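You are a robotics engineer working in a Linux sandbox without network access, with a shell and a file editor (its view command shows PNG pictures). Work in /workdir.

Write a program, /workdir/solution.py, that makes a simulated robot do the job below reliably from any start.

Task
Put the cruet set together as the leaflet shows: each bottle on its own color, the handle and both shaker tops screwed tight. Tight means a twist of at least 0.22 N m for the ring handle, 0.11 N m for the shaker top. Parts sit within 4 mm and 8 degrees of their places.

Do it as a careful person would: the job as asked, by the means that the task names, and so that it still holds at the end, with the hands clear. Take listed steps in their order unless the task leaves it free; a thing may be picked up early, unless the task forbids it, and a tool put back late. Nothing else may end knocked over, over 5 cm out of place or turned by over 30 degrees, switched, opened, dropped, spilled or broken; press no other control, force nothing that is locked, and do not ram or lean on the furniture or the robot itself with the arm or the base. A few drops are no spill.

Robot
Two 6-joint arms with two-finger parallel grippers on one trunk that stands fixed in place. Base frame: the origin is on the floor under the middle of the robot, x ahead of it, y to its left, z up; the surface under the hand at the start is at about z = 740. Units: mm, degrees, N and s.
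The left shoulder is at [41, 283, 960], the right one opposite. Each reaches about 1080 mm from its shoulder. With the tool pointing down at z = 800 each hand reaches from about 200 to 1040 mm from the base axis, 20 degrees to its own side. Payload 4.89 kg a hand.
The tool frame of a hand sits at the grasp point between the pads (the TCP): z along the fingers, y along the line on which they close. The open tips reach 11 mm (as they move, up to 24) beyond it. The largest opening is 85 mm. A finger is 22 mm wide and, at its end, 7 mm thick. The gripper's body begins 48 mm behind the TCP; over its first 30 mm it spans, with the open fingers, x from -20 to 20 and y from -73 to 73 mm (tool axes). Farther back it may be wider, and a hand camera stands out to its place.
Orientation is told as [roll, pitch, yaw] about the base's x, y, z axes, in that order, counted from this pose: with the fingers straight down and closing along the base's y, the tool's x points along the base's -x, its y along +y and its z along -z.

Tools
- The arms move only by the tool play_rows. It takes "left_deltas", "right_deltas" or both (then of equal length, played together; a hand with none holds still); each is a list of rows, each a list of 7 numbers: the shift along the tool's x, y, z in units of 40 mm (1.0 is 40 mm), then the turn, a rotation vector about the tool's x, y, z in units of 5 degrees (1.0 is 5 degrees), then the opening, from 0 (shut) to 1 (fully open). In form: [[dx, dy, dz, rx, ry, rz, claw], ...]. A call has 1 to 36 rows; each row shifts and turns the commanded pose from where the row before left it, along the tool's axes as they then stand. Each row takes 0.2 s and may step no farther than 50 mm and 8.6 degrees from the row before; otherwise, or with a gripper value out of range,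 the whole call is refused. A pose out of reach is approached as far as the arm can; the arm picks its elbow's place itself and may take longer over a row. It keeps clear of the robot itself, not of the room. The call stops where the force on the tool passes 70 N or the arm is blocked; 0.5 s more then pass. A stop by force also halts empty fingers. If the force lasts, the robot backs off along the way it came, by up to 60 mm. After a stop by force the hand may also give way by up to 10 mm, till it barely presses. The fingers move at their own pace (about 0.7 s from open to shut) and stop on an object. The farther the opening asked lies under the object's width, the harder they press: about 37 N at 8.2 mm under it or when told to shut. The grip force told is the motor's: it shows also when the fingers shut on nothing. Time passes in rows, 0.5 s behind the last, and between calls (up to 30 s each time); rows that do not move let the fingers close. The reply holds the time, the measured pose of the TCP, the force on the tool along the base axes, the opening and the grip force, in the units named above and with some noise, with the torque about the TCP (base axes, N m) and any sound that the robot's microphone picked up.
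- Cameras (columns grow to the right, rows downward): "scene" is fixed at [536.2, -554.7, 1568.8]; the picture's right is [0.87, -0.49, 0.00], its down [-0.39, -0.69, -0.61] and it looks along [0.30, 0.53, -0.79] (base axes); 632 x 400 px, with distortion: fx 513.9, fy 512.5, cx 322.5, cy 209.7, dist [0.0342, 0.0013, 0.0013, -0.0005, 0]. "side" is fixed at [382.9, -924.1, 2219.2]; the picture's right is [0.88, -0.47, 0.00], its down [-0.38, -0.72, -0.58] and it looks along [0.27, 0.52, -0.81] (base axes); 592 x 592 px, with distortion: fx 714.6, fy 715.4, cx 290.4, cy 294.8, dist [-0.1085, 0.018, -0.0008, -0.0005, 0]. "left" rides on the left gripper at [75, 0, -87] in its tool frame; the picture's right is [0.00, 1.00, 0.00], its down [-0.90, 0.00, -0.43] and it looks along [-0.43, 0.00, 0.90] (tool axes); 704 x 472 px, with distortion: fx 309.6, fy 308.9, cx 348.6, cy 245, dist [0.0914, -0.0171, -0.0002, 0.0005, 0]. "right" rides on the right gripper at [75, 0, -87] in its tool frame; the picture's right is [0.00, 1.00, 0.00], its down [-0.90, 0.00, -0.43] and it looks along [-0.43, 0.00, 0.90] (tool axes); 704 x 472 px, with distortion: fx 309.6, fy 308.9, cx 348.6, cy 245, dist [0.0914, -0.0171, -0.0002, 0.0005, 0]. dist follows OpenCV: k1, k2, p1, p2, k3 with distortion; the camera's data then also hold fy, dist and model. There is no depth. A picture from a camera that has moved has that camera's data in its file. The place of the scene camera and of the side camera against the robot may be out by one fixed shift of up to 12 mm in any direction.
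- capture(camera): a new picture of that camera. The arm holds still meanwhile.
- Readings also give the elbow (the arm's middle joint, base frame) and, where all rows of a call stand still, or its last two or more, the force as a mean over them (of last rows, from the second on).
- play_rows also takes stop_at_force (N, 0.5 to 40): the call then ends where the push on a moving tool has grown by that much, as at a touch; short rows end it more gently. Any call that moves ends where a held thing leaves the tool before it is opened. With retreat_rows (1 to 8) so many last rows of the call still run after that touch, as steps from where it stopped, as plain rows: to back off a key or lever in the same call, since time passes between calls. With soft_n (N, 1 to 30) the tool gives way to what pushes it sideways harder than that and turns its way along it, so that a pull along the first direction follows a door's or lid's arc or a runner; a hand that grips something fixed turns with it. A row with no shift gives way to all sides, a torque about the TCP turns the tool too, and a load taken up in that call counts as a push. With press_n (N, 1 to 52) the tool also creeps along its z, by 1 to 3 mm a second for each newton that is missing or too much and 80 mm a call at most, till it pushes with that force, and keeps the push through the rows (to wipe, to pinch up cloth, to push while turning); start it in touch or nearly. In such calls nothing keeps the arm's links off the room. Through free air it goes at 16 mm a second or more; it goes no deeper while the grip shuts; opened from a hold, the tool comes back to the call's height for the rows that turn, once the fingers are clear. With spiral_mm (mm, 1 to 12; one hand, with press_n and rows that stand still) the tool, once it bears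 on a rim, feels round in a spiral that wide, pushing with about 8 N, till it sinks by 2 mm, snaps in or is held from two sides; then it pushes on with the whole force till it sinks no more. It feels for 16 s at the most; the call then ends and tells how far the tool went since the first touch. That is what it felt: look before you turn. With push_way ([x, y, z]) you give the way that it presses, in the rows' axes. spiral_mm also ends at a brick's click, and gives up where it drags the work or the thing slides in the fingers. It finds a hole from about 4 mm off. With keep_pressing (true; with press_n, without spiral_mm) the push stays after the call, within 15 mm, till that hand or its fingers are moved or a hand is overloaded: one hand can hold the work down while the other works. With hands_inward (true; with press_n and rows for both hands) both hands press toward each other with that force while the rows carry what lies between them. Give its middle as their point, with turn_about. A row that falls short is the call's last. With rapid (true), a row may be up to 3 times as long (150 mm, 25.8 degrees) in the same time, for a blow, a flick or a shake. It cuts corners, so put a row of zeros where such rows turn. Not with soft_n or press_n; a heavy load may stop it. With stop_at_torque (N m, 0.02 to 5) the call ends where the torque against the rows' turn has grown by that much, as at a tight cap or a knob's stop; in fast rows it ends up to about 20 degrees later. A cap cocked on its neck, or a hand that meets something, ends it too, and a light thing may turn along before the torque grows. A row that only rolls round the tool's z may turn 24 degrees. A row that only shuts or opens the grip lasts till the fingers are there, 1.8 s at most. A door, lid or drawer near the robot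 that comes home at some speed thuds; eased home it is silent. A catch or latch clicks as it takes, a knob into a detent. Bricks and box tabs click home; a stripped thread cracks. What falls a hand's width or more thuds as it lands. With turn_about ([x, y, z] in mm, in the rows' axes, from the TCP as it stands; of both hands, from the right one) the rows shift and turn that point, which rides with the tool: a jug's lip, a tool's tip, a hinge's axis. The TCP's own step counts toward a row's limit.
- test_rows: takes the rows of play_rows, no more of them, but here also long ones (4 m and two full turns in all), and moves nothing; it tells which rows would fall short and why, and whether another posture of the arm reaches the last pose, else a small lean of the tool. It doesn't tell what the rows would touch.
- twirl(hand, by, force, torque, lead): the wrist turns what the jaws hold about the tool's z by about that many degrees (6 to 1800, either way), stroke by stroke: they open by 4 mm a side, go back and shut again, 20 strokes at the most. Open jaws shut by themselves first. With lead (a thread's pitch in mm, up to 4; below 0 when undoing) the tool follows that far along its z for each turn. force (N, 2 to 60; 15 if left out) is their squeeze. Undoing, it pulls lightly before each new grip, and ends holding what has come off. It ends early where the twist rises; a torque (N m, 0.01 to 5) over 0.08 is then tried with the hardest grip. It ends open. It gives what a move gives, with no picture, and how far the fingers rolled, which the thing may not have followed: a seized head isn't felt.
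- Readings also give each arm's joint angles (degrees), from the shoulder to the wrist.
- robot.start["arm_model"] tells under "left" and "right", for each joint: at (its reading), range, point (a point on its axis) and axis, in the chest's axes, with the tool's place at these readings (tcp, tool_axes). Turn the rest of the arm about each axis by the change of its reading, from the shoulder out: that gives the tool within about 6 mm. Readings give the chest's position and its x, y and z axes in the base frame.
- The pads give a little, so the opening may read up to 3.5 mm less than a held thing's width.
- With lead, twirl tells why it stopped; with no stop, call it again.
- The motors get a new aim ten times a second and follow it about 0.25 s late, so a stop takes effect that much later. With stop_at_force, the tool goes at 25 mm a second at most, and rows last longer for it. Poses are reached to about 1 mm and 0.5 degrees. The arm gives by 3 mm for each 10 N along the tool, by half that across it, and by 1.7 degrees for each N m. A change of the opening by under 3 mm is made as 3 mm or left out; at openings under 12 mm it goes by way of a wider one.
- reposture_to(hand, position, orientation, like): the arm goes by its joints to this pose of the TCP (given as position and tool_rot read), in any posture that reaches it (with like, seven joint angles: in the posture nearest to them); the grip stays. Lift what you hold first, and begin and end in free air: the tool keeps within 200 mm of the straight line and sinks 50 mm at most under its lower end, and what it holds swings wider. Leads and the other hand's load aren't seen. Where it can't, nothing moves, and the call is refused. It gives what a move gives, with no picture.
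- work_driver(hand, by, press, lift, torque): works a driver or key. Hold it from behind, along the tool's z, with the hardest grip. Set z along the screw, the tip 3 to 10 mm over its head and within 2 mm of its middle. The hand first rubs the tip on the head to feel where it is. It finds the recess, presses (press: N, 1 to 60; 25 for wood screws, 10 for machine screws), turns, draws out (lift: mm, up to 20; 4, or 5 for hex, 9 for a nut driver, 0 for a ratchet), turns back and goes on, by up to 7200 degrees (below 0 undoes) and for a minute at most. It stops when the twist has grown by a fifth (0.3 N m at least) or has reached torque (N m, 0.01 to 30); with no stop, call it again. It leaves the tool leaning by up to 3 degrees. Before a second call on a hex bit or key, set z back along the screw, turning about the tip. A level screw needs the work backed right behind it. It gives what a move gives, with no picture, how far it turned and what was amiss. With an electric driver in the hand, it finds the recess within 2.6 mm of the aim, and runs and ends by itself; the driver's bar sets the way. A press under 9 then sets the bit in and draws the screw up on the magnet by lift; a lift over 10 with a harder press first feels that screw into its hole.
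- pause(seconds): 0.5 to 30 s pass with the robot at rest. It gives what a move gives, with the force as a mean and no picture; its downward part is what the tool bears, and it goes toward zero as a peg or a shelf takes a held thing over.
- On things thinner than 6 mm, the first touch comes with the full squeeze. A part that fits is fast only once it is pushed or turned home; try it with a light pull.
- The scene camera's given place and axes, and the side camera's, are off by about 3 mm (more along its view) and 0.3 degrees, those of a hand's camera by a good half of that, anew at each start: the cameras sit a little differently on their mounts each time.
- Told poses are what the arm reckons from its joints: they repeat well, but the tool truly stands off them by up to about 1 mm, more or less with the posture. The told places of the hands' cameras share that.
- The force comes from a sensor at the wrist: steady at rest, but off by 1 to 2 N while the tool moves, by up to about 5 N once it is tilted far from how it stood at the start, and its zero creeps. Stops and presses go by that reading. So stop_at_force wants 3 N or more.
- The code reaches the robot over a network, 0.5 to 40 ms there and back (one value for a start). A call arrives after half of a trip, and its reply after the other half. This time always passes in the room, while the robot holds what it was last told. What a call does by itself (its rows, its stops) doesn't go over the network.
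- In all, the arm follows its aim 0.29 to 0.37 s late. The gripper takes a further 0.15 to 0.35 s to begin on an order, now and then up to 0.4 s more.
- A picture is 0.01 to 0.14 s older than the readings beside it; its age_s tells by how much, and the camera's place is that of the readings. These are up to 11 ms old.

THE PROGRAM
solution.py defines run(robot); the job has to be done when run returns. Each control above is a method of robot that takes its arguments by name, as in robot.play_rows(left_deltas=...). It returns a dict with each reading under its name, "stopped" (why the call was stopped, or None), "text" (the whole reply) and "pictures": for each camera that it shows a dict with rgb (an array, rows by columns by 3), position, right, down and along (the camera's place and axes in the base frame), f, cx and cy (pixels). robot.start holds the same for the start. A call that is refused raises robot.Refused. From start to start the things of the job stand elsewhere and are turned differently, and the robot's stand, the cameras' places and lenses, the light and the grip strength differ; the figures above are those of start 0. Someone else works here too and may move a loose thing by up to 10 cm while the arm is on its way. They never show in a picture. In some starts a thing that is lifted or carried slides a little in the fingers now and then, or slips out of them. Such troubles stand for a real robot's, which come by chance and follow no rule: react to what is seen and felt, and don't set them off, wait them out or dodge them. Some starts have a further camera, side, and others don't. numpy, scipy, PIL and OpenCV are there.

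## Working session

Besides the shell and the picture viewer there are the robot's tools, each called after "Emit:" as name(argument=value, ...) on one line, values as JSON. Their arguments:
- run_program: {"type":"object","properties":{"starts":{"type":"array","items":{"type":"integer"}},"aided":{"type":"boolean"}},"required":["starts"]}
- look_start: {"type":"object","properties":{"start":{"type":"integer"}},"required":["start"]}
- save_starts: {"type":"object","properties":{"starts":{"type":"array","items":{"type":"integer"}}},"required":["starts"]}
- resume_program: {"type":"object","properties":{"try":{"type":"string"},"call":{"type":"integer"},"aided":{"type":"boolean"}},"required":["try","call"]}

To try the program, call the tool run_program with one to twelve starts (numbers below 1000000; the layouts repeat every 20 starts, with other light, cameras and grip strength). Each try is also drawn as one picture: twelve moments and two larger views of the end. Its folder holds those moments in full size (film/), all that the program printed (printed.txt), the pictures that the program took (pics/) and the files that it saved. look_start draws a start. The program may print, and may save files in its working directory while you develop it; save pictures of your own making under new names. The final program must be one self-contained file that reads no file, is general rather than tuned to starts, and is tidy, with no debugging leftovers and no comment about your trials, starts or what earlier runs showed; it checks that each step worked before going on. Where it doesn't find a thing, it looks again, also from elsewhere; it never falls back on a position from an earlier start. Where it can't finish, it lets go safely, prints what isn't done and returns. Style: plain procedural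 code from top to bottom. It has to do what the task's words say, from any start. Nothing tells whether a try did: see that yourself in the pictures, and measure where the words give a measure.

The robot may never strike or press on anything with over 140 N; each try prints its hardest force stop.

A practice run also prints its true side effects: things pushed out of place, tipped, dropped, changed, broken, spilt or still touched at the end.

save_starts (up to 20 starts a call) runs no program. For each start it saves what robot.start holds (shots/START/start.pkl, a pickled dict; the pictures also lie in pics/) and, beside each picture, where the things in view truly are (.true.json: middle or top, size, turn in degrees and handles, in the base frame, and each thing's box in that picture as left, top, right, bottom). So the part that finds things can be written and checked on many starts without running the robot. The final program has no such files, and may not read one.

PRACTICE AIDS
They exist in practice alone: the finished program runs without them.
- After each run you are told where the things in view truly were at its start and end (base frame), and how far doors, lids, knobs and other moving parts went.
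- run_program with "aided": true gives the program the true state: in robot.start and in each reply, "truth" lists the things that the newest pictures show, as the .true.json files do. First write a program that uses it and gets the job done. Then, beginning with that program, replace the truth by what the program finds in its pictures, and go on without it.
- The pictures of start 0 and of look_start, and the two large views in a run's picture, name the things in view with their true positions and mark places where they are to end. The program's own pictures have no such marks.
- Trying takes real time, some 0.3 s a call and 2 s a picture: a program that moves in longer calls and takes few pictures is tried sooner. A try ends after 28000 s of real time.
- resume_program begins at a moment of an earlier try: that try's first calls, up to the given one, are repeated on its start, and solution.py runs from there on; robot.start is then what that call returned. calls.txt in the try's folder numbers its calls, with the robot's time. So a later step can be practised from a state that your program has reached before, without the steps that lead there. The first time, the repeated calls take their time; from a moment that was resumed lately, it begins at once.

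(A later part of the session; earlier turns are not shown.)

```bash
cd /workdir; cat src/c1_fit.py src/c2_find.py
```

```text
# ---------------------------------------------------------------- fitting shapes to pictures

mount = {hand: np.eye(4) for hand in HANDS}     # correction to the told place of each hand's camera
BOX_FACES = [(0, 1, 3), (0, 3, 2), (4, 6, 7), (4, 7, 5), (0, 4, 5), (0, 5, 1),
             (2, 3, 7), (2, 7, 6), (0, 2, 6), (0, 6, 4), (1, 5, 7), (1, 7, 3)]


def make_view(hand, picture):
    """A picture freed of distortion, with its camera and the fingers that stand in it."""
    lens = np.array([[picture["f"], 0, picture["cx"] - 0.5], [0, picture["fy"], picture["cy"] - 0.5], [0, 0, 1]])
    rgb = np.asarray(picture["rgb"], np.float32)
    maps = cv2.initUndistortRectifyMap(lens, np.array(picture["dist"]), None, lens, rgb.shape[1::-1], cv2.CV_32FC1)
    camera = shift(*picture["position"])
    camera[:3, :3] = Rotation.from_matrix(np.c_[picture["right"], picture["down"], picture["along"]]).as_matrix()
    tool, boxes = measured(hand), gripper_boxes(reading(hand, "gripper_width"))[:5] + [[-1, 0, -1], [1, 1, 1]]
    corners = [np.array([(x, side * y, z) for x in box[:, 0] for y in box[:, 1] for z in np.maximum(box[:, 2], -62)])
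               for box in boxes for side in (1, -1)]
    return {"hand": hand, "rgb": cv2.remap(rgb, *maps, cv2.INTER_CUBIC), "lens": lens, "told": camera, "tool": tool,
            "inside": cv2.erode(cv2.remap(np.ones(rgb.shape[:2], np.uint8), *maps, cv2.INTER_NEAREST),
                                np.ones((5, 5), np.uint8), borderValue=0),
            "fingers": apply(tool, np.vstack([box[np.array(BOX_FACES)] for box in corners]))}


def snap(hand):
    play(hand, [aim[hand]])
    return make_view(hand, link["robot"].capture(camera=hand)["pictures"][hand])


def camera_of(view):
    return view["told"] @ mount[view["hand"]]


def project(view, camera, points):
    rays = apply(inverse(camera), points) @ view["lens"].T
    return rays[..., :2] / np.maximum(rays[..., 2:], 5)


def sample(image, pixels):
    flat = np.clip(pixels, -50, 2000).astype(np.float32).reshape(len(pixels), -1, 2)
    values = cv2.remap(image, flat, None, cv2.INTER_LINEAR)
    return values.reshape(pixels.shape[:-1] + image.shape[2:])


def in_sight(view, name, pose, points):
    """Which of these points of a part are neither hidden by anything nor out of the picture."""
    camera = camera_of(view)
    eye, rays = camera[:3, 3], unit(points - camera[:3, 3])
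    solids = [view["fingers"]]
    for other, at in {**place, name: pose}.items():
        if name == "base" and other in fitted:
            at = pose @ inverse(place["base"]) @ at
        middle = at[:3, 3] - eye
        if np.linalg.norm(np.cross(rays[::8], middle), axis=1).min() < 110:
            solids.append(apply(at, MODELS[kind_of(other)]["triangles"]))
    corners = np.vstack(solids) - eye
    a, b, c = corners.transpose(1, 0, 2)
    size = np.einsum("ij,ij->i", a, np.cross(b, c))
    duals = (np.array([np.cross(b, c), np.cross(c, a), np.cross(a, b)]) / (size[:, None] + 1e-9))[:, abs(size) > 1]
    shares = duals.astype(np.float32) @ (points - eye - 1.5 * rays).T.astype(np.float32)
    hidden = ((shares.min(axis=0) > 0) & (shares.sum(axis=0) > 1)).any(axis=0)
    return ~hidden & (sample(view["inside"], project(view, camera, points)) > 0)


def outline_of(view, name, pose):
    """The edge points of a part that this view should show, with their normals in the picture and weights."""
    model, camera = MODELS[kind_of(name)], camera_of(view)
    toward = unit(apply(inverse(pose), camera[:3, 3]) - model["edge"])
    left, right = ((toward * model[side]).sum(axis=1) for side in ("left", "right"))
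    shown = np.flatnonzero((left * right < 0) | (model["sharp"] & (np.maximum(left, right) > 0.05)))
    shown = shown[in_sight(view, name, pose, apply(pose, model["edge"][shown]))]
    points = model["edge"][shown]
    along = (project(view, camera, apply(pose, points + 0.5 * model["along"][shown]))
             - project(view, camera, apply(pose, points - 0.5 * model["along"][shown])))
    weights = np.minimum(np.linalg.norm(along, axis=1) * model["length"][shown] / 4, 1)
    if name in SMALL and lean(pose) > 30:
        # Steel that mirrors the table hardly shows against it.
        skyward = [np.where(facing > 0, (2 * facing[:, None] * model[side] - toward) @ pose[2, :3], -1)
                   for facing, side in ((left, "left"), (right, "right"))]
        weights *= np.where(model["shiny"], np.clip(0.66 + 1.7 * np.maximum(*skyward), 0.15, 1), 1)[shown]
    return points, unit(along) @ np.array([[0, 1], [-1, 0]]), weights


def edge_peaks(view, pixels, normals, steps):
    """Along each normal: how strong an edge lies at each step, and just where."""
    if "slopes" not in view:
        smooth = cv2.GaussianBlur(view["rgb"], (0, 0), 0.6)
        view["slopes"] = [cv2.Scharr(smooth, -1, dx, 1 - dx) / 32 for dx in (1, 0)]
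    spots = pixels[:, None] + steps[:, None] * normals[:, None]
    gx, gy = (sample(slope, spots) for slope in view["slopes"])
    nx, ny = normals[:, 0, None, None], normals[:, 1, None, None]
    across, aslant = np.linalg.norm(gx * nx + gy * ny, axis=2), np.linalg.norm(gx * ny - gy * nx, axis=2)
    before, after = np.roll(across, 1, axis=1), np.roll(across, -1, axis=1)
    peak = (across > before) & (across >= after)
    peak[:, [0, -1]] = False
    strength = peak * across ** 2 / (across ** 2 + 4 * aslant ** 2 + 9 ** 2)
    return strength, steps + 0.5 * (before - after) / np.minimum(before + after - 2 * across, -1e-6)


def fit_edges(views, name, poses_at, spreads, widths=(2.0, 1.0, 0.7)):
    """Find the numbers (of these spreads round zero) for which poses_at(numbers, view), the poses of
    part and camera, lays the part's edges on those in the pictures. Returns them and the share that match."""
    spreads = np.array(spreads, float)
    numbers = np.zeros(len(spreads))
    for round_, width in enumerate(widths):
        slopes, weights, strengths, offsets = [], [], [], []
        steps = np.arange(-24, 25.0) if round_ == 0 else np.arange(-6, 7.0)
        for view in views:
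            points, normals, weight = outline_of(view, name, poses_at(numbers, view)[0])
            if len(points):
                pixels = [project(view, camera, apply(pose, points)) for pose, camera in
                          (poses_at(numbers + 0.01 * d, view) for d in np.r_[[0 * spreads], np.diag(spreads)])]
                slopes.append((100 * (np.array(pixels[1:]) - pixels[0]) * normals).sum(axis=2).T)
                strength, offset = edge_peaks(view, pixels[0], normals, steps)
                weights.append(weight), strengths.append(strength), offsets.append(offset)
        if sum(map(len, weights)) < 8:
            return numbers, 0.0
        slope, weight, strength, offset = map(np.concatenate, (slopes, weights, strengths, offsets))
        starts = np.zeros((1, len(spreads)))
        if round_ == 0:
            table = np.max([np.roll(strength, k, axis=1) * math.exp(-0.5 * (k / width) ** 2)
                            for k in range(-4, 5)], axis=0) * weight[:, None]
            tries = np.r_[starts, np.random.default_rng(0).normal(size=(3000, len(spreads)))]
            cells = np.clip(np.rint(tries @ slope.T) + 24, 0, 48).astype(int)
            starts = tries[np.argsort(-table[np.arange(len(table)), cells].sum(axis=1))[:8]]
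        results = []
        for change in starts:
            for blur in (width, width, 0.8 * width, 0.7 * width, 0.7 * width):
                miss = offset - (slope @ change)[:, None]
                match = strength * np.exp(-0.5 * (miss / blur) ** 2)
                best = np.arange(len(match)), match.argmax(axis=1)
                trust = weight * match[best]
                whole = numbers / spreads + change
                change = change + np.linalg.solve(slope.T @ (slope * trust[:, None]) + 2 * np.eye(len(spreads)),
                                                  slope.T @ (trust * miss[best]) - 2 * whole)
            results.append((trust.sum() - 0.5 * whole @ whole, trust.sum() / weight.sum(), change))
        _, share, change = max(results, key=lambda result: result[0])
        numbers = numbers + change * spreads
    return numbers, share


def refine(views, name, pose, spreads, axes=None):
    """Fit a part's pose. spreads: how unsure it is in shift and turn, along and about these axes."""
    axes = shift(*apply(pose, MODELS[kind_of(name)]["cloud"].mean(axis=0))) if axes is None else axes
    free = np.flatnonzero(spreads)

    def moved(numbers):
        change = np.zeros(6)
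        change[free] = numbers
        return axes @ shift(*change[:3]) @ turn(*change[3:]) @ inverse(axes) @ pose

    numbers, share = fit_edges(views, name, lambda numbers, view: (moved(numbers), camera_of(view)),
                               np.array(spreads)[free])
    return moved(numbers), share



# ---------------------------------------------------------------- finding things

# Logarithms of red over green, of green over blue and of brightness, less those of the table.
TINTS = {"table": (0, 0, 0), "steel": (-0.31, -0.2, 0.4), "blue": (-0.5, -0.52, -0.1),
         "green": (-0.62, 0.14, -0.2), "red": (0.42, -0.12, -0.1), "wood": (-0.14, 0.1, 0.55)}
CELL = 3.0
WHOLE_TABLE = (400, -720), (1200, 720)


def tints_of(view):
    logs = np.log(np.maximum(cv2.GaussianBlur(view["rgb"], (0, 0), 0.7), 0) + 10)
    return np.dstack([logs[..., 0] - logs[..., 1], logs[..., 1] - logs[..., 2], logs.mean(axis=2)])


def likeness(view, colour):
    """How much each pixel looks like this colour, from 0 to 1."""
    if "likeness" not in view:
        tints = tints_of(view) - table[view["hand"]]
        distances = np.array([(((tints - tint) * [1, 1, 0.2]) ** 2).sum(axis=2) for tint in TINTS.values()])
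        odds = np.exp((distances.min(axis=0) - distances) / 0.025)
        view["likeness"] = dict(zip(TINTS, (odds / odds.sum(axis=0)).astype(np.float32)))
    return view["likeness"].get(colour, view["likeness"]["steel"])


def open_pixels(view, things):
    """The pixels that show neither the fingers nor one of these things."""
    camera, covered = camera_of(view), np.zeros_like(view["inside"])
    solids = np.vstack([view["fingers"]] + [apply(place[name], MODELS[kind_of(name)]["triangles"]) for name in things])
    ahead = apply(inverse(camera), solids)[..., 2].min(axis=1) > 5
    for corners in project(view, camera, solids[ahead]):
        cv2.fillConvexPoly(covered, np.rint(corners).astype(np.int32), 1)
    return np.float32(view["inside"] > cv2.dilate(covered, np.ones((5, 5), np.uint8)))


def level_map(views, masks, area, colour, height):
    """For each cell of the area at this height: the share of the views that show this colour there."""
    (x, y), size = area[0], np.int32(np.subtract(area[1], area[0]) / CELL)
    cells = np.array([[CELL, 0, x], [0, CELL, y], [0, 0, height], [0, 0, 1]])
    sums = 0
    for view, mask in zip(views, masks):
        to_pixels = view["lens"] @ (inverse(camera_of(view)) @ cells)[:3]
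        ahead = to_pixels[2, 0] * np.arange(size[0]) + to_pixels[2, 1] * np.arange(size[1])[:, None] + to_pixels[2, 2]
        warped = cv2.warpPerspective(np.dstack([likeness(view, colour) * mask, mask]), to_pixels, size,
                                     flags=cv2.INTER_LINEAR | cv2.WARP_INVERSE_MAP)
        sums = sums + warped * np.float32((ahead > 5) * (300 / np.maximum(ahead, 150)))[..., None]
    return sums[..., 0] / (sums[..., 1] + 0.15)


def rest_poses(name):
    """The ways in which a thing can rest on the table, standing first."""
    others = {"handle": [shift(0, 0, 13.9) @ turn(97, 0, 0)],
              "top": [shift(0, 0, 14.5) @ turn(90, 0, 0), shift(0, 0, 22) @ turn(180, 0, 0)],
              "stopper": [shift(0, 0, 9) @ turn(87, 0, 0)],
              **dict.fromkeys(BOTTLES, [shift(0, 0, 18) @ turn(90, 0, 0)])}
    return [np.eye(4)] + others.get(kind_of(name), [])


def stencil(name, rest):
    """Points on a thing's upper side, which count for it, and points just round it, which count against it."""
    model = MODELS[kind_of(name)]
    points, up = apply(rest, model["points"]), (model["normals"] @ rest[2, :3]) > 0.4
    tree = cKDTree(points[:, :2])
    up &= [z > points[near, 2].max() - 5 for z, near in zip(points[:, 2], tree.query_ball_point(points[:, :2], 2.5))]
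    up &= model["colours"] != "dark"
    grid = np.mgrid[-110:110:2.0, -110:110:2.0].reshape(2, -1).T
    distance, nearest = cKDTree(points[up, :2]).query(grid)
    outside = tree.query(grid)[0]
    inner, outer = distance < 2.5, (outside > 4.5) & (outside < 9)
    used, levels = inner | outer, np.array([0.3, 1] if name in BOTTLES else [1])
    weights = (inner / inner.sum() - outer / outer.sum())[used] / len(levels)
    heights = 8 * np.round(np.outer(points[up][nearest[used], 2], levels).ravel() / 8)
    spots, colours, weights = (np.repeat(values, len(levels), axis=0) for values in
                               (grid[used], model["colours"][up][nearest[used]], weights))
    return spots, heights, colours, weights


def candidates(views, masks, area, name, rest):
    """The poses in the area where the colours fit a thing best, each with a score up to 1."""
    spots, heights, colours, weights = stencil(name, rest)
    layers = [(chosen, level_map(views, masks, area, colour, TABLE + height))
              for height, colour in sorted(set(zip(heights, colours)))
              for chosen in [(heights == height) & (colours == colour)] if abs(weights[chosen]).sum() > 0.03]
    ground = level_map(views, masks, area, "table", TABLE)
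    reach = math.ceil(np.linalg.norm(spots, axis=1).max() / CELL)
    best, best_yaw = np.zeros((2, *ground.shape))

    def summed(layer, chosen, yaw):
        cells = np.rint(spots[chosen] @ turn(0, 0, yaw)[:2, :2].T / CELL).astype(int) + reach
        kernel = np.zeros((2 * reach + 1,) * 2, np.float32)
        np.add.at(kernel, (cells[:, 1], cells[:, 0]), weights[chosen])
        return cv2.filter2D(layer, -1, kernel)

    for yaw in np.arange(0, 360, np.clip(120 / reach, 4, 20)):
        on_table = np.clip(-4 * summed(ground, weights < 0, yaw) - 0.6, 0, 1)
        score = on_table * sum(summed(layer, chosen, yaw) for chosen, layer in layers)
        best_yaw[score > best] = yaw
        best = np.maximum(best, score)
    rows, columns = np.nonzero((best == ndimage.maximum_filter(best, 9)) & (best > 0.12))
    peaks, scores = area[0] + CELL * np.c_[columns, rows], best[rows, columns]
    return [(scores[k], shift(*peaks[k], TABLE) @ turn(0, 0, best_yaw[rows[k], columns[k]]) @ rest)
            for k in np.argsort(-scores * np.where(margin_at(peaks) < 30, 0.5, 1))[:4]]


def best_views(views, masks, name, pose, count=3):
    """The views that show most of a thing, and largest."""
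    cloud = cloud_of(name, pose)
    worth = [sample(mask, project(view, camera_of(view), cloud)).mean() ** 2 / gap(camera_of(view), pose)
             for view, mask in zip(views, masks)]
    return [views[k] for k in np.argsort(worth)[::-1][:count] if worth[k] > 0.3 * max(worth)]


def confirm(views, name, pose):
    """Fit a roughly known pose to each view in turn. Returns their mean, and the share of matching edges."""
    if name in BOTTLES and lean(pose) < 30:
        fits = [refine(views[:1], name, pose @ turn(0, 0, yaw), [6, 6, 0, 0, 0, 8]) for yaw in (0, 30, 60)]
        pose = max(fits, key=lambda fit: fit[1])[0]
    fits = [refine([view], name, pose, [3, 3, 0, 0, 0, 5]) for view in views]
    poses, shares = map(np.array, zip(*fits))
    pose = poses[shares.argmax()].copy()
    pose[:3, 3] = np.average(poses[:, :3, 3], axis=0, weights=shares ** 2 + 1e-6)
    return pose, shares.mean()


def confirm_closely(views, name, pose):
    """Fit a small part to all views at once, trying every heading if it lies on its side."""
    middle = shift(*cloud_of(name, pose).mean(axis=0))
    fits = [refine(views, name, middle @ turn(0, 0, yaw) @ inverse(middle) @ pose, [2.5, 2.5, 0, 0, 0, 8])
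            for yaw in (range(0, 360, 20) if 30 < lean(pose) < 150 else [0])]
    return max(fits, key=lambda fit: fit[1])


def locate(views, area, name, judge=confirm, least=0.12):
    """The poses in the area that fit a thing well enough, apart from those already placed; the best first."""
    masks = [open_pixels(view, [other for other in place if name != "base" or other not in stand()]) for view in views]
    best, fits = least, []
    for rest in rest_poses(name) if views else ():
        for score, pose in candidates(views, masks, area, name, rest):
            score *= 0.85 if lean(rest) > 120 else 1
            if 0.75 * score > best:
                pose, share = judge(best_views(views, masks, name, pose), name, pose)
                fits.append((score * share, pose))
                best = max(best, score * share)
    return [pose for score, pose in sorted(fits, key=lambda fit: -fit[0]) if score > least]


def stand():
    return ["base"] + fitted


def note(name, pose):
    """Keep a thing's pose. What is fitted goes along with the base."""
    if name == "base":
        place.update({part: pose @ inverse(place["base"]) @ place[part] for part in fitted})
    place[name] = pose
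    missed.pop(name, None)


def cell_of(spots):
    return np.int32((spots - WHOLE_TABLE[0]) / CELL).T


def margin_at(spots):
    """How far these spots lie inside the table's edge."""
    columns, rows = cell_of(spots)
    height, width = table["margin"].shape
    return table["margin"][np.clip(rows, 0, height - 1), np.clip(columns, 0, width - 1)]


def learn_table_colour(views):
    ground = np.c_[np.mgrid[500:1000:20, -550:550:20].reshape(2, -1).T, np.full(25 * 55, TABLE)]
    tints = [sample(tints_of(view), pixels)[sample(open_pixels(view, []), pixels) > 0.9]
             for view in views for pixels in [project(view, camera_of(view), ground)]]
    table[views[0]["hand"]] = np.median(np.vstack(tints), axis=0)


def chart_table(views):
    """Map how far the table reaches, and heap obstacle points over the leaflet, which hides a notch at its back."""
    bare = level_map(views, [open_pixels(view, place) for view in views], WHOLE_TABLE, "table", TABLE)
    for name, pose in place.items():
        footprint = cv2.convexHull(np.ascontiguousarray(cell_of(cloud_of(name, pose)[:, :2]).T))
        cv2.drawContours(bare, [footprint], 0, 1.0, thickness=12)
    patches = ndimage.label(ndimage.binary_opening(bare > 0.2, iterations=3))[0]
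    extent = ndimage.binary_fill_holes(patches == np.bincount(patches[patches > 0]).argmax())
    extent = ndimage.binary_opening(extent, np.ones((25, 25)))
    inside, outside = (ndimage.distance_transform_edt(np.pad(extent, 1) == side) for side in (True, False))
    table["margin"] = CELL * (inside - outside)[1:-1, 1:-1]
    between = np.maximum.accumulate(extent, axis=0) & np.maximum.accumulate(extent[::-1], axis=0)[::-1]
    notch = ndimage.binary_opening(between & np.maximum.accumulate(extent, axis=1) & ~extent, np.ones((15, 15)))
    heights = np.minimum(3 * CELL * ndimage.distance_transform_edt(notch), 220)[::3, ::3]
    rows, columns = np.nonzero(heights)
    heap = np.c_[WHOLE_TABLE[0] + 3 * CELL * np.c_[columns, rows], TABLE + heights[rows, columns]]
    table["clutter"] = np.r_[np.zeros((1, 3)), heap]
```

```bash
cd /workdir; cat src/c3_look.py src/d_handling.py
```

```text
# ---------------------------------------------------------------- looking

SEARCH_ORDER = ("oil", "pepper", "vinegar", "base", "frame", "salt", "holder", "handle") + SMALL
# The share of a part's edges that have to match for it to count as seen.
SEEN = {**dict.fromkeys(PARTS, 0.22), "base": 0.3, "frame": 0.4, "handle": 0.16, "lying": 0.12, "stand": 0.27}
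STATIONS = (((580, 440), (850, 440), (850, 150), (580, 150)), ((700, 560), (880, 300), (880, 0), (680, 60)))


def survey():
    """Look over the whole table with both hands, from more places if need be, and find all that is loose."""
    views = []
    for stations in STATIONS:
        for hand, side in HANDS.items():
            use(hand)
            claw[hand] = 85.0
            for x, y in stations:
                travel(hand, raised(hand, shift(x, side * y, TABLE + 280) @ turn(0, -5, 0) @ DOWN, 0))
                views.append(snap(hand))
            if hand not in table:
                learn_table_colour(views[-len(stations):])
        for name in set(place) - set(stand()):
            del place[name]
        for name in SEARCH_ORDER:
            for pose in [] if name in fitted else locate(views, WHOLE_TABLE, name)[:1]:
                note(name, pose)
                if name in SMALL and lean(pose) > 30:
                    missed[name] = pose[:2, 3]
        chart_table(views)
        if all(map(known, PARTS)):
            break
    return views


def known(name):
    return name in place and name not in missed


def lose(name, spot):
    """Note that a part isn't where it was thought to be. A stand with parts in it is still kept clear of."""
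    missed[name] = np.clip(spot[:2], np.add(WHOLE_TABLE[0], 100), np.subtract(WHOLE_TABLE[1], 100))
    if name != "base" or not fitted:
        place.pop(name, None)


def look_round(spot, lowest):
    """Pictures of a spot on the table from three sides, each from the least height that is clear."""
    hand, points, views = nearest_hands(spot)[0], obstacles(), []
    use(hand)
    link["hand"], claw[hand] = hand, 85.0
    for spin in (-120, 0, 120):
        for height in range(lowest, 300, 30):
            tool = tool_pose(hand, np.r_[spot, TABLE + height], DOWN[:3, 2], spin) @ shift(30, 0, 0)
            tool = raised(hand, tool, 0)
            if room(hand, tool, 85, points) > 20:
                travel(hand, tool)
                views.append(snap(hand))
                break
    return views


def look_closer(name, views, area):
    """The poses of a part that a close look finds at one of the three likeliest spots in the views."""
    place.pop(name, None)
    spots = []
    for glimpse in locate(views, area, name, confirm_closely, 0.04):
        spot = cloud_of(name, glimpse)[:, :2].mean(axis=0)
        if len(spots) < 3 and margin_at(spot) > -15 and all(np.linalg.norm(spot - other) > 50 for other in spots):
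            spots.append(spot)
            poses = locate(look_round(spot, 90), (spot - 75, spot + 75), name, confirm_closely, 0.09)
            if poses:
                return poses
    return []


def search(name, views, area):
    """Note where the views show a part. The thin steel parts may need a closer look."""
    poses = [] if name in SMALL else locate(views, area, name)
    if not poses and name in SMALL + ("handle",):
        poses = look_closer(name, views, area)
    if poses:
        note(name, poses[0])


def find(name):
    """Make sure that a part's pose is known: look round where it went missing, then over the whole table."""
    if name in missed:
        spot = missed[name]
        search(name, look_round(spot, 200), (spot - 270, spot + 270))
    if not known(name):
        views = survey()
        if name in SMALL or not known(name):
            search(name, views, WHOLE_TABLE)
    return known(name)


def calibrate(hand):
    """Find how the hand's camera really sits, from pictures of the base with the wrist turned four ways."""
    use(hand)
    link["hand"], claw[hand], views = hand, 85.0, []
    for spin, height in ((-135, 150), (-45, 105), (45, 150), (135, 105)):
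        tool = tool_pose(hand, place["base"][:3, 3] + [0, 0, height], DOWN[:3, 2], spin)
        travel(hand, raised(hand, tool, 0))
        views.append(snap(hand))
        if refine(views[-1:], "base", place["base"], [4, 4, 2.5, 0.3, 0.3, 3])[1] < SEEN["base"]:
            lose("base", place["base"][:3, 3])
            return False
    base, _ = confirm(views, "base", place["base"])

    def poses_at(numbers, view):
        return (base @ shift(*numbers[:2], 0) @ turn(0, 0, numbers[2]),
                view["told"] @ shift(*numbers[3:6]) @ turn(*numbers[6:]))

    numbers, _ = fit_edges(views, "base", poses_at, [1.5, 1.5, 1, 1.5, 1.5, 2, 0.25, 0.25, 0.25], (2, 1, 0.7, 0.7))
    mount[hand] = shift(*numbers[3:6]) @ turn(*numbers[6:])
    base = poses_at(numbers, views[0])[0]
    note("base", max((base @ turn(0, 0, yaw) for yaw in SQUARE_ON), key=lambda pose: pads_match(views, pose)))
    return all(refine([view], "base", base, [0.3, 0.3, 0, 0, 0, 0.3])[1] > SEEN["base"] for view in views)


def pads_match(views, base):
    """How well the colours in the base's pockets agree with this pose of it."""
    pad = np.c_[np.mgrid[-12:13:6, -12:13:6].reshape(2, -1).T, np.full(25, POCKET_FLOOR)]
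    return sum(sample(likeness(view, COLOURS[name]), project(view, camera_of(view), apply(base, pad + (*at, 0)))).mean()
               for view in views for name, at in POCKETS.items())


def look_at(hand, name):
    """Correct the pose of a part on the table from where the hand is. False if it isn't there."""
    pose, share = refine([snap(hand)], name, place[name], [3, 3, 2.5 if name == "base" else 0, 0, 0, 4])
    if share > (SEEN[name] if lean(pose) < 30 else SEEN["lying"]):
        pose[2, 3] = place[name][2, 3]
        note(name, pose)
    else:
        lose(name, place[name][:3, 3])
    return known(name)


def look_in_hand(view, grasp):
    """Correct the grasp by how the part really sits between the pads. It may have slid down and tilted in them."""
    name, tool = grasp["name"], view["tool"]
    pose = place[name] = tool @ inverse(grasp["hold"])
    spreads, best = [0.8, 0.3, 2.5, 0.3, 1.5, 2 if name == "frame" else 0.3], SEEN[name] / 2
    for slide, tilt in [(0, 0), *product((7, 14, 21), (-5, 0, 5))]:
        axes = shift(0, 0, -slide) @ pose @ grasp["axes"]
        seen, share = refine([view], name, axes @ turn(0, tilt, 0) @ inverse(grasp["axes"]), spreads, axes)
        score = share - 0.06 if slide else share
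        if score > best:
            place[name], best = seen, score
    grasp["hold"] = inverse(place[name]) @ tool


def look_at_stand(view, bottle=None):
    """Correct the poses of the stand and of a bottle in it. False if the stand isn't there."""
    upper = "frame" if "frame" in fitted else "base"
    pose, share = refine([view], upper, place[upper], [2.5, 2.5, 0.5, 0, 0, 2.5])
    if share < SEEN["stand"]:
        return False
    note("base", pose @ inverse(place[upper]) @ place["base"])
    if upper == "frame":
        play_on_post = 0.6 if "handle" in fitted else 2.5
        place["base"], _ = refine([view], "base", place["base"], [0.3, 0.3, 0, 0, 0, play_on_post])
    if bottle:
        neck = place[bottle] @ shift(0, 0, HEIGHTS[bottle])
        place[bottle], _ = refine([view], bottle, place[bottle], [1.2, 1.2, 0, 0.3, 0.3, 2], neck)
    return True


# ---------------------------------------------------------------- picking up and putting down

# A grip: its height on the part, the lowest height for the finger tips, how far the tips may pass the gripped
# point, the part's width there, and the directions in which the jaws may close. A part is fitted by its first grip.
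ANY_WAY = range(0, 360, 15)
LOW_GRIPS = [(34, 1.5, 13, 36, SQUARE_ON), (14, 1.5, 13, 36, SQUARE_ON)]
GRIPS = {"base": [(61, 51.5, 9.5, 10.2, SQUARE_ON)],
         "frame": [(14, 5.5, 8.5, 25, ANY_WAY)],
         "handle": [(70, 50, 20, 8, (0, 180)), (11, 1.5, 9, 24, ANY_WAY)],
         **dict.fromkeys(("pepper", "salt"), [(57, 46, 11, 36, SQUARE_ON)] + LOW_GRIPS),
         **dict.fromkeys(("vinegar", "oil"), [(69, 56, 13, 36, SQUARE_ON)] + LOW_GRIPS),
         "top": [(12, 1.5, 6, 29, ANY_WAY)],
         "stopper": [(30, 16, 7.4, 21, ANY_WAY)]}
STAND_OFF, PUSH = 85, 60


def grip_depth(pose, pad, lowest, width):
    """How far the tips can pass the gripped point, given in the pose of the pads on the part."""
    tool = pose @ pad
    floor = pose[2, 3] + lowest if lean(pose) < 30 else TABLE + 1.5
    if tool[2, 2] > -0.6:
        return -1
    return (tool[2, 3] - floor - 11 * abs(tool[2, 0]) - (width / 2 + 7) * abs(tool[2, 1])) / -tool[2, 2]


def strain(hand, tool):
    """A cost for slanted, far or wound-up poses."""
    far = np.linalg.norm(tool[:2, 3] - shoulder_of(hand)[:2])
    return 0.12 * (180 - lean(tool)) + 0.004 * far + 0.006 * abs(spin_of(hand, tool))


def crowding(hand, tool, width, points):
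    """A cost for coming close to other things on the way in or out along the fingers."""
    least = min(room(hand, tool @ shift(0, 0, -back), width, points) for back in (0, 25, 50))
    if least < 2 or table_room(tool, width) < 0:
        return math.inf
    return max(0, 14 - least) ** 2 / 12


def plan_grasp(name, goals, pose=None, grip=None, square=False, sweep=0):
    """The best way to take a part from its pose to one of the goals, or None.

    With square, the fingers lie along its axis; with sweep, they can roll that far either way at the goal."""
    pose = place[name] if pose is None else pose
    height, lowest, deepest, width, ways = grip or GRIPS[kind_of(name)][name == "handle" and lean(pose) > 30]
    in_stand = goals[0][2, 3] > TABLE + 10 and lean(goals[0]) < 10
    floors = TABLE, goals[0][2, 3] + max(lowest, height - deepest) - 3 if in_stand else TABLE
    points = obstacles(name)
    near = [np.r_[points[:1], points[(np.linalg.norm(points[:, :2] - at[:2, 3], axis=1) < 420)
                                     & (points[:, 2] > floor)]] for at, floor in zip((pose, goals[0]), floors)]
    options = []
    for way in ways:
        axes = shift(0, 0, height) @ turn(0, 0, way)
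        for slant in (0,) if square else range(-136, 137, 8):
            for aside in (0, -6, 6) if name in BOTTLES and abs(slant) < 10 else (0,):
                pad = axes @ turn(0, slant, 0) @ DOWN @ shift(aside, 0, 0)
                depth = min(grip_depth(pose, pad, lowest, width), deepest)
                for hand in HANDS:
                    tool = pose @ pad @ shift(0, 0, depth - tip_reach(width))
                    if depth > 0.5 and reachable(hand, tool, tool @ shift(0, 0, -STAND_OFF), shift(0, 0, 30) @ tool):
                        cost = strain(hand, tool) + 0.1 * abs(aside) + (hand != link["hand"])
                        options.append((cost, hand, axes, pad, depth, tool))
    best = {"cost": math.inf}
    for cost, hand, axes, pad, depth, tool in sorted(options, key=lambda option: option[0]):
        if cost + 2 > best["cost"]:
            break
        squeeze, margin = min((crowding(hand, tool, width + m, near[0]) + (20 - m) / 3, m) for m in (20, 10))
        for goal in goals:
            reach = min(depth, grip_depth(goal, pad, lowest, width))
            hold = pad @ shift(0, 0, reach - tip_reach(width))
            end = goal @ hold
            total = cost + squeeze + strain(hand, end) + max(0, 3 - reach)
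            ends = [end @ turn(0, 0, sweep), end @ turn(0, 0, -sweep)] if sweep else [end]
            above = shift(0, 0, 100 if in_stand else 60) @ end, end @ shift(0, 0, -STAND_OFF)
            if reach > 0.5 and total < best["cost"] and reachable(hand, *ends, *above):
                total += max(crowding(hand, end, width + 8, near[1]) for end in ends)
                if total < best["cost"]:
                    best = {"cost": total, "hand": hand, "name": name, "hold": hold, "axes": axes, "goal": goal,
                            "width": width, "open": width + margin}
    return best if "hand" in best else None


def holding(grasp):
    return abs(reading(grasp["hand"], "gripper_width") - grasp["width"] + 0.8) < 3.5 and claw[grasp["hand"]] == 0


def take_hold(grasp):
    """From in front of a part, go in along the fingers and shut them on it. True if it is held."""
    hand, tool = grasp["hand"], place[grasp["name"]] @ grasp["hold"]
    settle(hand, tool @ shift(0, 0, 30 - STAND_OFF))
    if move(hand, tool, stride=10, stop_at_force=8):
        return False
    settle(hand, tool)
    jaws(hand, 0)
    return holding(grasp)


def approach(grasp):
    """Bring the open hand in front of a part. False if it was stopped on the way."""
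    hand = grasp["hand"]
    use(hand)
    link["hand"], claw[hand] = hand, grasp["open"]
    return not travel(hand, place[grasp["name"]] @ grasp["hold"] @ shift(0, 0, -STAND_OFF))


def pick_up(grasp):
    """Look at the part from close by, grip it and lift it. False if that didn't work."""
    hand, name = grasp["hand"], grasp["name"]
    expected = place[name]
    if not (approach(grasp) and look_at(hand, name)):
        return False
    seen = place[name]
    if gap(expected, seen) > 6 or angle(expected, seen) > 8 or not reachable(hand, seen @ grasp["hold"]):
        return False
    if take_hold(grasp) and not rise(hand, 22, stride=8) and holding(grasp):
        return True
    let_go(hand, grasp["open"])
    lose(name, place[name][:3, 3])
    return False


def let_go(hand, width):
    """Open the jaws and draw back along the fingers."""
    jaws(hand, width)
    move(hand, raised(hand, aim[hand] @ shift(0, 0, -STAND_OFF), 0), stride=20)


def carry(grasp, above):
    """Bring the held part over its goal. False if it was lost or stopped on the way."""
    hand, name = grasp["hand"], grasp["name"]
    stopped = travel(hand, shift(0, 0, above) @ grasp["goal"] @ grasp["hold"], (name, inverse(grasp["hold"])))
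    return not stopped and holding(grasp)


def touch_down(grasp, goal, above, force):
    """Lower the part till it touches, aiming it exactly at this height above a goal. Returns how high it ends."""
    hand, tool = grasp["hand"], goal @ grasp["hold"]
    near = shift(0, 0, above) @ tool
    if not (move(hand, near, stride=5, stop_at_force=8) or settle(hand, near)):
        move(hand, shift(0, 0, -20) @ tool, stride=4, stop_at_force=force)
    return measured(hand)[2, 3] - tool[2, 3]


def put_down(grasp):
    """Set the held part on the table at its goal, or elsewhere if something is in the way there."""
    hand, name, done = grasp["hand"], grasp["name"], False
    for attempt in range(3):
        if attempt:
            table["clutter"] = np.r_[table["clutter"], [[*grasp["goal"][:2, 3], TABLE + 10]]]
            rise(hand, 30)
            aim_at_table(grasp)
        if holding(grasp) and carry(grasp, 35):
            look_in_hand(snap(hand), grasp)
            done = touch_down(grasp, grasp["goal"], 14, 8 if name == "base" else 3) < 6 and holding(grasp)
        if done or not holding(grasp):
            break
    if done:
        note(name, grasp["goal"])
    else:
        lose(name, aim[hand][:3, 3])
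    let_go(hand, grasp["width"] + 14)
    return done


def aim_at_table(grasp):
    """Change the goal to a free spot near the hand."""
    spot = free_spot(grasp["name"], {grasp["hand"]: 720}, aim[grasp["hand"]][:2, 3])
    goal = grasp["goal"].copy()
    goal[:2, 3] = spot
    goal[2, 3] += TABLE - cloud_of(grasp["name"], goal)[:, 2].min()
    grasp["goal"] = goal


def free_spot(name, within, near):
    """A place on the table for a part, with room round it, that the hands in within reach from straight above."""
    spots = np.mgrid[540:860:10.0, -480:481:10.0].reshape(2, -1).T
    points = obstacles(name)
    size = np.linalg.norm(MODELS[kind_of(name)]["cloud"][:, :2], axis=1).max()
    space = cKDTree(points[:, :2]).query(spots)[0] - size
    tall = cKDTree(points[(points[:, 2] > TABLE + 45) | (points[:, 2] == 0), :2]).query(spots)[0] - size
    away = {hand: np.linalg.norm(spots - shoulder_of(hand)[:2], axis=1) for hand in HANDS}
    far = np.max([away[hand] - reach for hand, reach in within.items()], axis=0)
    barred = (space < 8) | (margin_at(spots) < size + 15) | (np.minimum(*away.values()) > 780)
    cost = (np.linalg.norm(spots - near, axis=1) / 100 + np.maximum(0, far) / 10
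            + np.maximum(0, 45 - space) / 4 + np.maximum(0, 85 - tall) / 15 + 100 * barred)
    return spots[np.argmin(cost)]


def spot_goals(name, hand, rest):
    spot = free_spot(name, {hand: 780, nearest_hands(place["base"][:2, 3])[0]: 720}, place[name][:2, 3])
    return [shift(*spot, TABLE) @ turn(0, 0, yaw) @ rest for yaw in range(0, 360, 30)]


def plan_setting_out(name):
    """A grasp that stands a part up within easy reach, or else lays it there so that it can be stood up next."""
    rests, rolls = rest_poses(name), range(0, 360, 30) if lean(place[name]) > 120 else [0]
    for grip in GRIPS[name] if name in BOTTLES else [None]:
        for hand in nearest_hands(place[name][:2, 3]):
            standing = spot_goals(name, hand, rests[0])
            grasp = plan_grasp(name, standing, grip=grip)
            if not grasp and rests[1:]:
                lying = [goal @ turn(0, 0, roll) for goal in spot_goals(name, hand, rests[1])
                         if plan_grasp(name, standing, goal) for roll in rolls]
                grasp = lying and plan_grasp(name, lying, grip=grip)
            if grasp:
                return grasp
    return None


def plan_push(name):
    """A hand, its tool's pose just behind a part, and the shift by which it pushes the part toward more room."""
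    points, cloud = obstacles(name), cloud_of(name, place[name])
    tree, middle, headings = cKDTree(points[:, :2]), cloud.mean(axis=0), []
    for yaw in range(0, 360, 10):
        way = turn(0, 0, yaw)[:3, 0]
        spaces = [tree.query((cloud + length * way)[:, :2])[0].min() for length in np.linspace(0, PUSH, 6)]
        if min(spaces) > min(spaces[0], 6) - 2 and margin_at((middle + PUSH * way)[:2]) > 70:
            in_line = np.linalg.norm(np.cross(cloud - middle, way)[:, 2:], axis=1) < 10
            headings.append((spaces[-1], yaw, way, ((cloud[in_line] - middle) @ way).min()))
    for _, yaw, way, back in sorted(headings, key=lambda heading: -heading[0]):
        options = []
        for hand, backward, sideways, spin in product(HANDS, (0, 20, 40), (0, -20, 20, -40, 40), (0, 180)):
            tool = turn(0, 0, yaw) @ turn(sideways, -backward, 0) @ DOWN @ turn(0, 0, spin)
            tool[:3, 3] = middle + (back - 17) * way - tip_reach(0) * tool[:3, 2]
            tool[2, 3] += 3 - table_room(tool, 0)
            path = [shift(*length * way) @ tool for length in np.linspace(0, PUSH + 6, 4)]
            if reachable(hand, *path, *(pose @ shift(0, 0, -STAND_OFF) for pose in path)):
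                if room(hand, tool, 0, cloud) > 3:
                    cost = strain(hand, tool) + max(crowding(hand, pose, 0, points) for pose in path)
                    options.append((cost, hand, tool, (PUSH + 6) * way))
        best = min(options, key=lambda option: option[0], default=[math.inf])
        if best[0] < math.inf:
            return best[1:]
    return None


def push_clear(name):
    """With the shut finger tips, push a part away from what keeps the fingers from getting round it."""
    plan, spot = plan_push(name), place[name][:3, 3]
    if plan:
        hand, tool, way = plan
        use(hand)
        link["hand"], claw[hand], spot = hand, 0.0, spot + way
        travel(hand, tool @ shift(0, 0, -STAND_OFF))
        settle(hand, tool @ shift(0, 0, 30 - STAND_OFF))
        if not move(hand, tool, stride=10, stop_at_force=8):
            move(hand, shift(*way) @ tool, stride=5, stop_at_force=8)
        move(hand, shift(*-0.08 * way) @ aim[hand] @ shift(0, 0, -STAND_OFF), stride=15)
    lose(name, spot)
    return plan is not None


def set_out(name):
    """Bring a part a step nearer to standing free and within easy reach. False if there is no way to.

    The two ends of a lying top look much alike, so it is looked at afresh once it has been moved."""
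    grasp, unsure = plan_setting_out(name), kind_of(name) == "top" and 30 < lean(place[name]) < 150
    if grasp and pick_up(grasp) and put_down(grasp) and unsure:
        lose(name, place[name][:3, 3])
    return bool(grasp) or push_clear(name)
```

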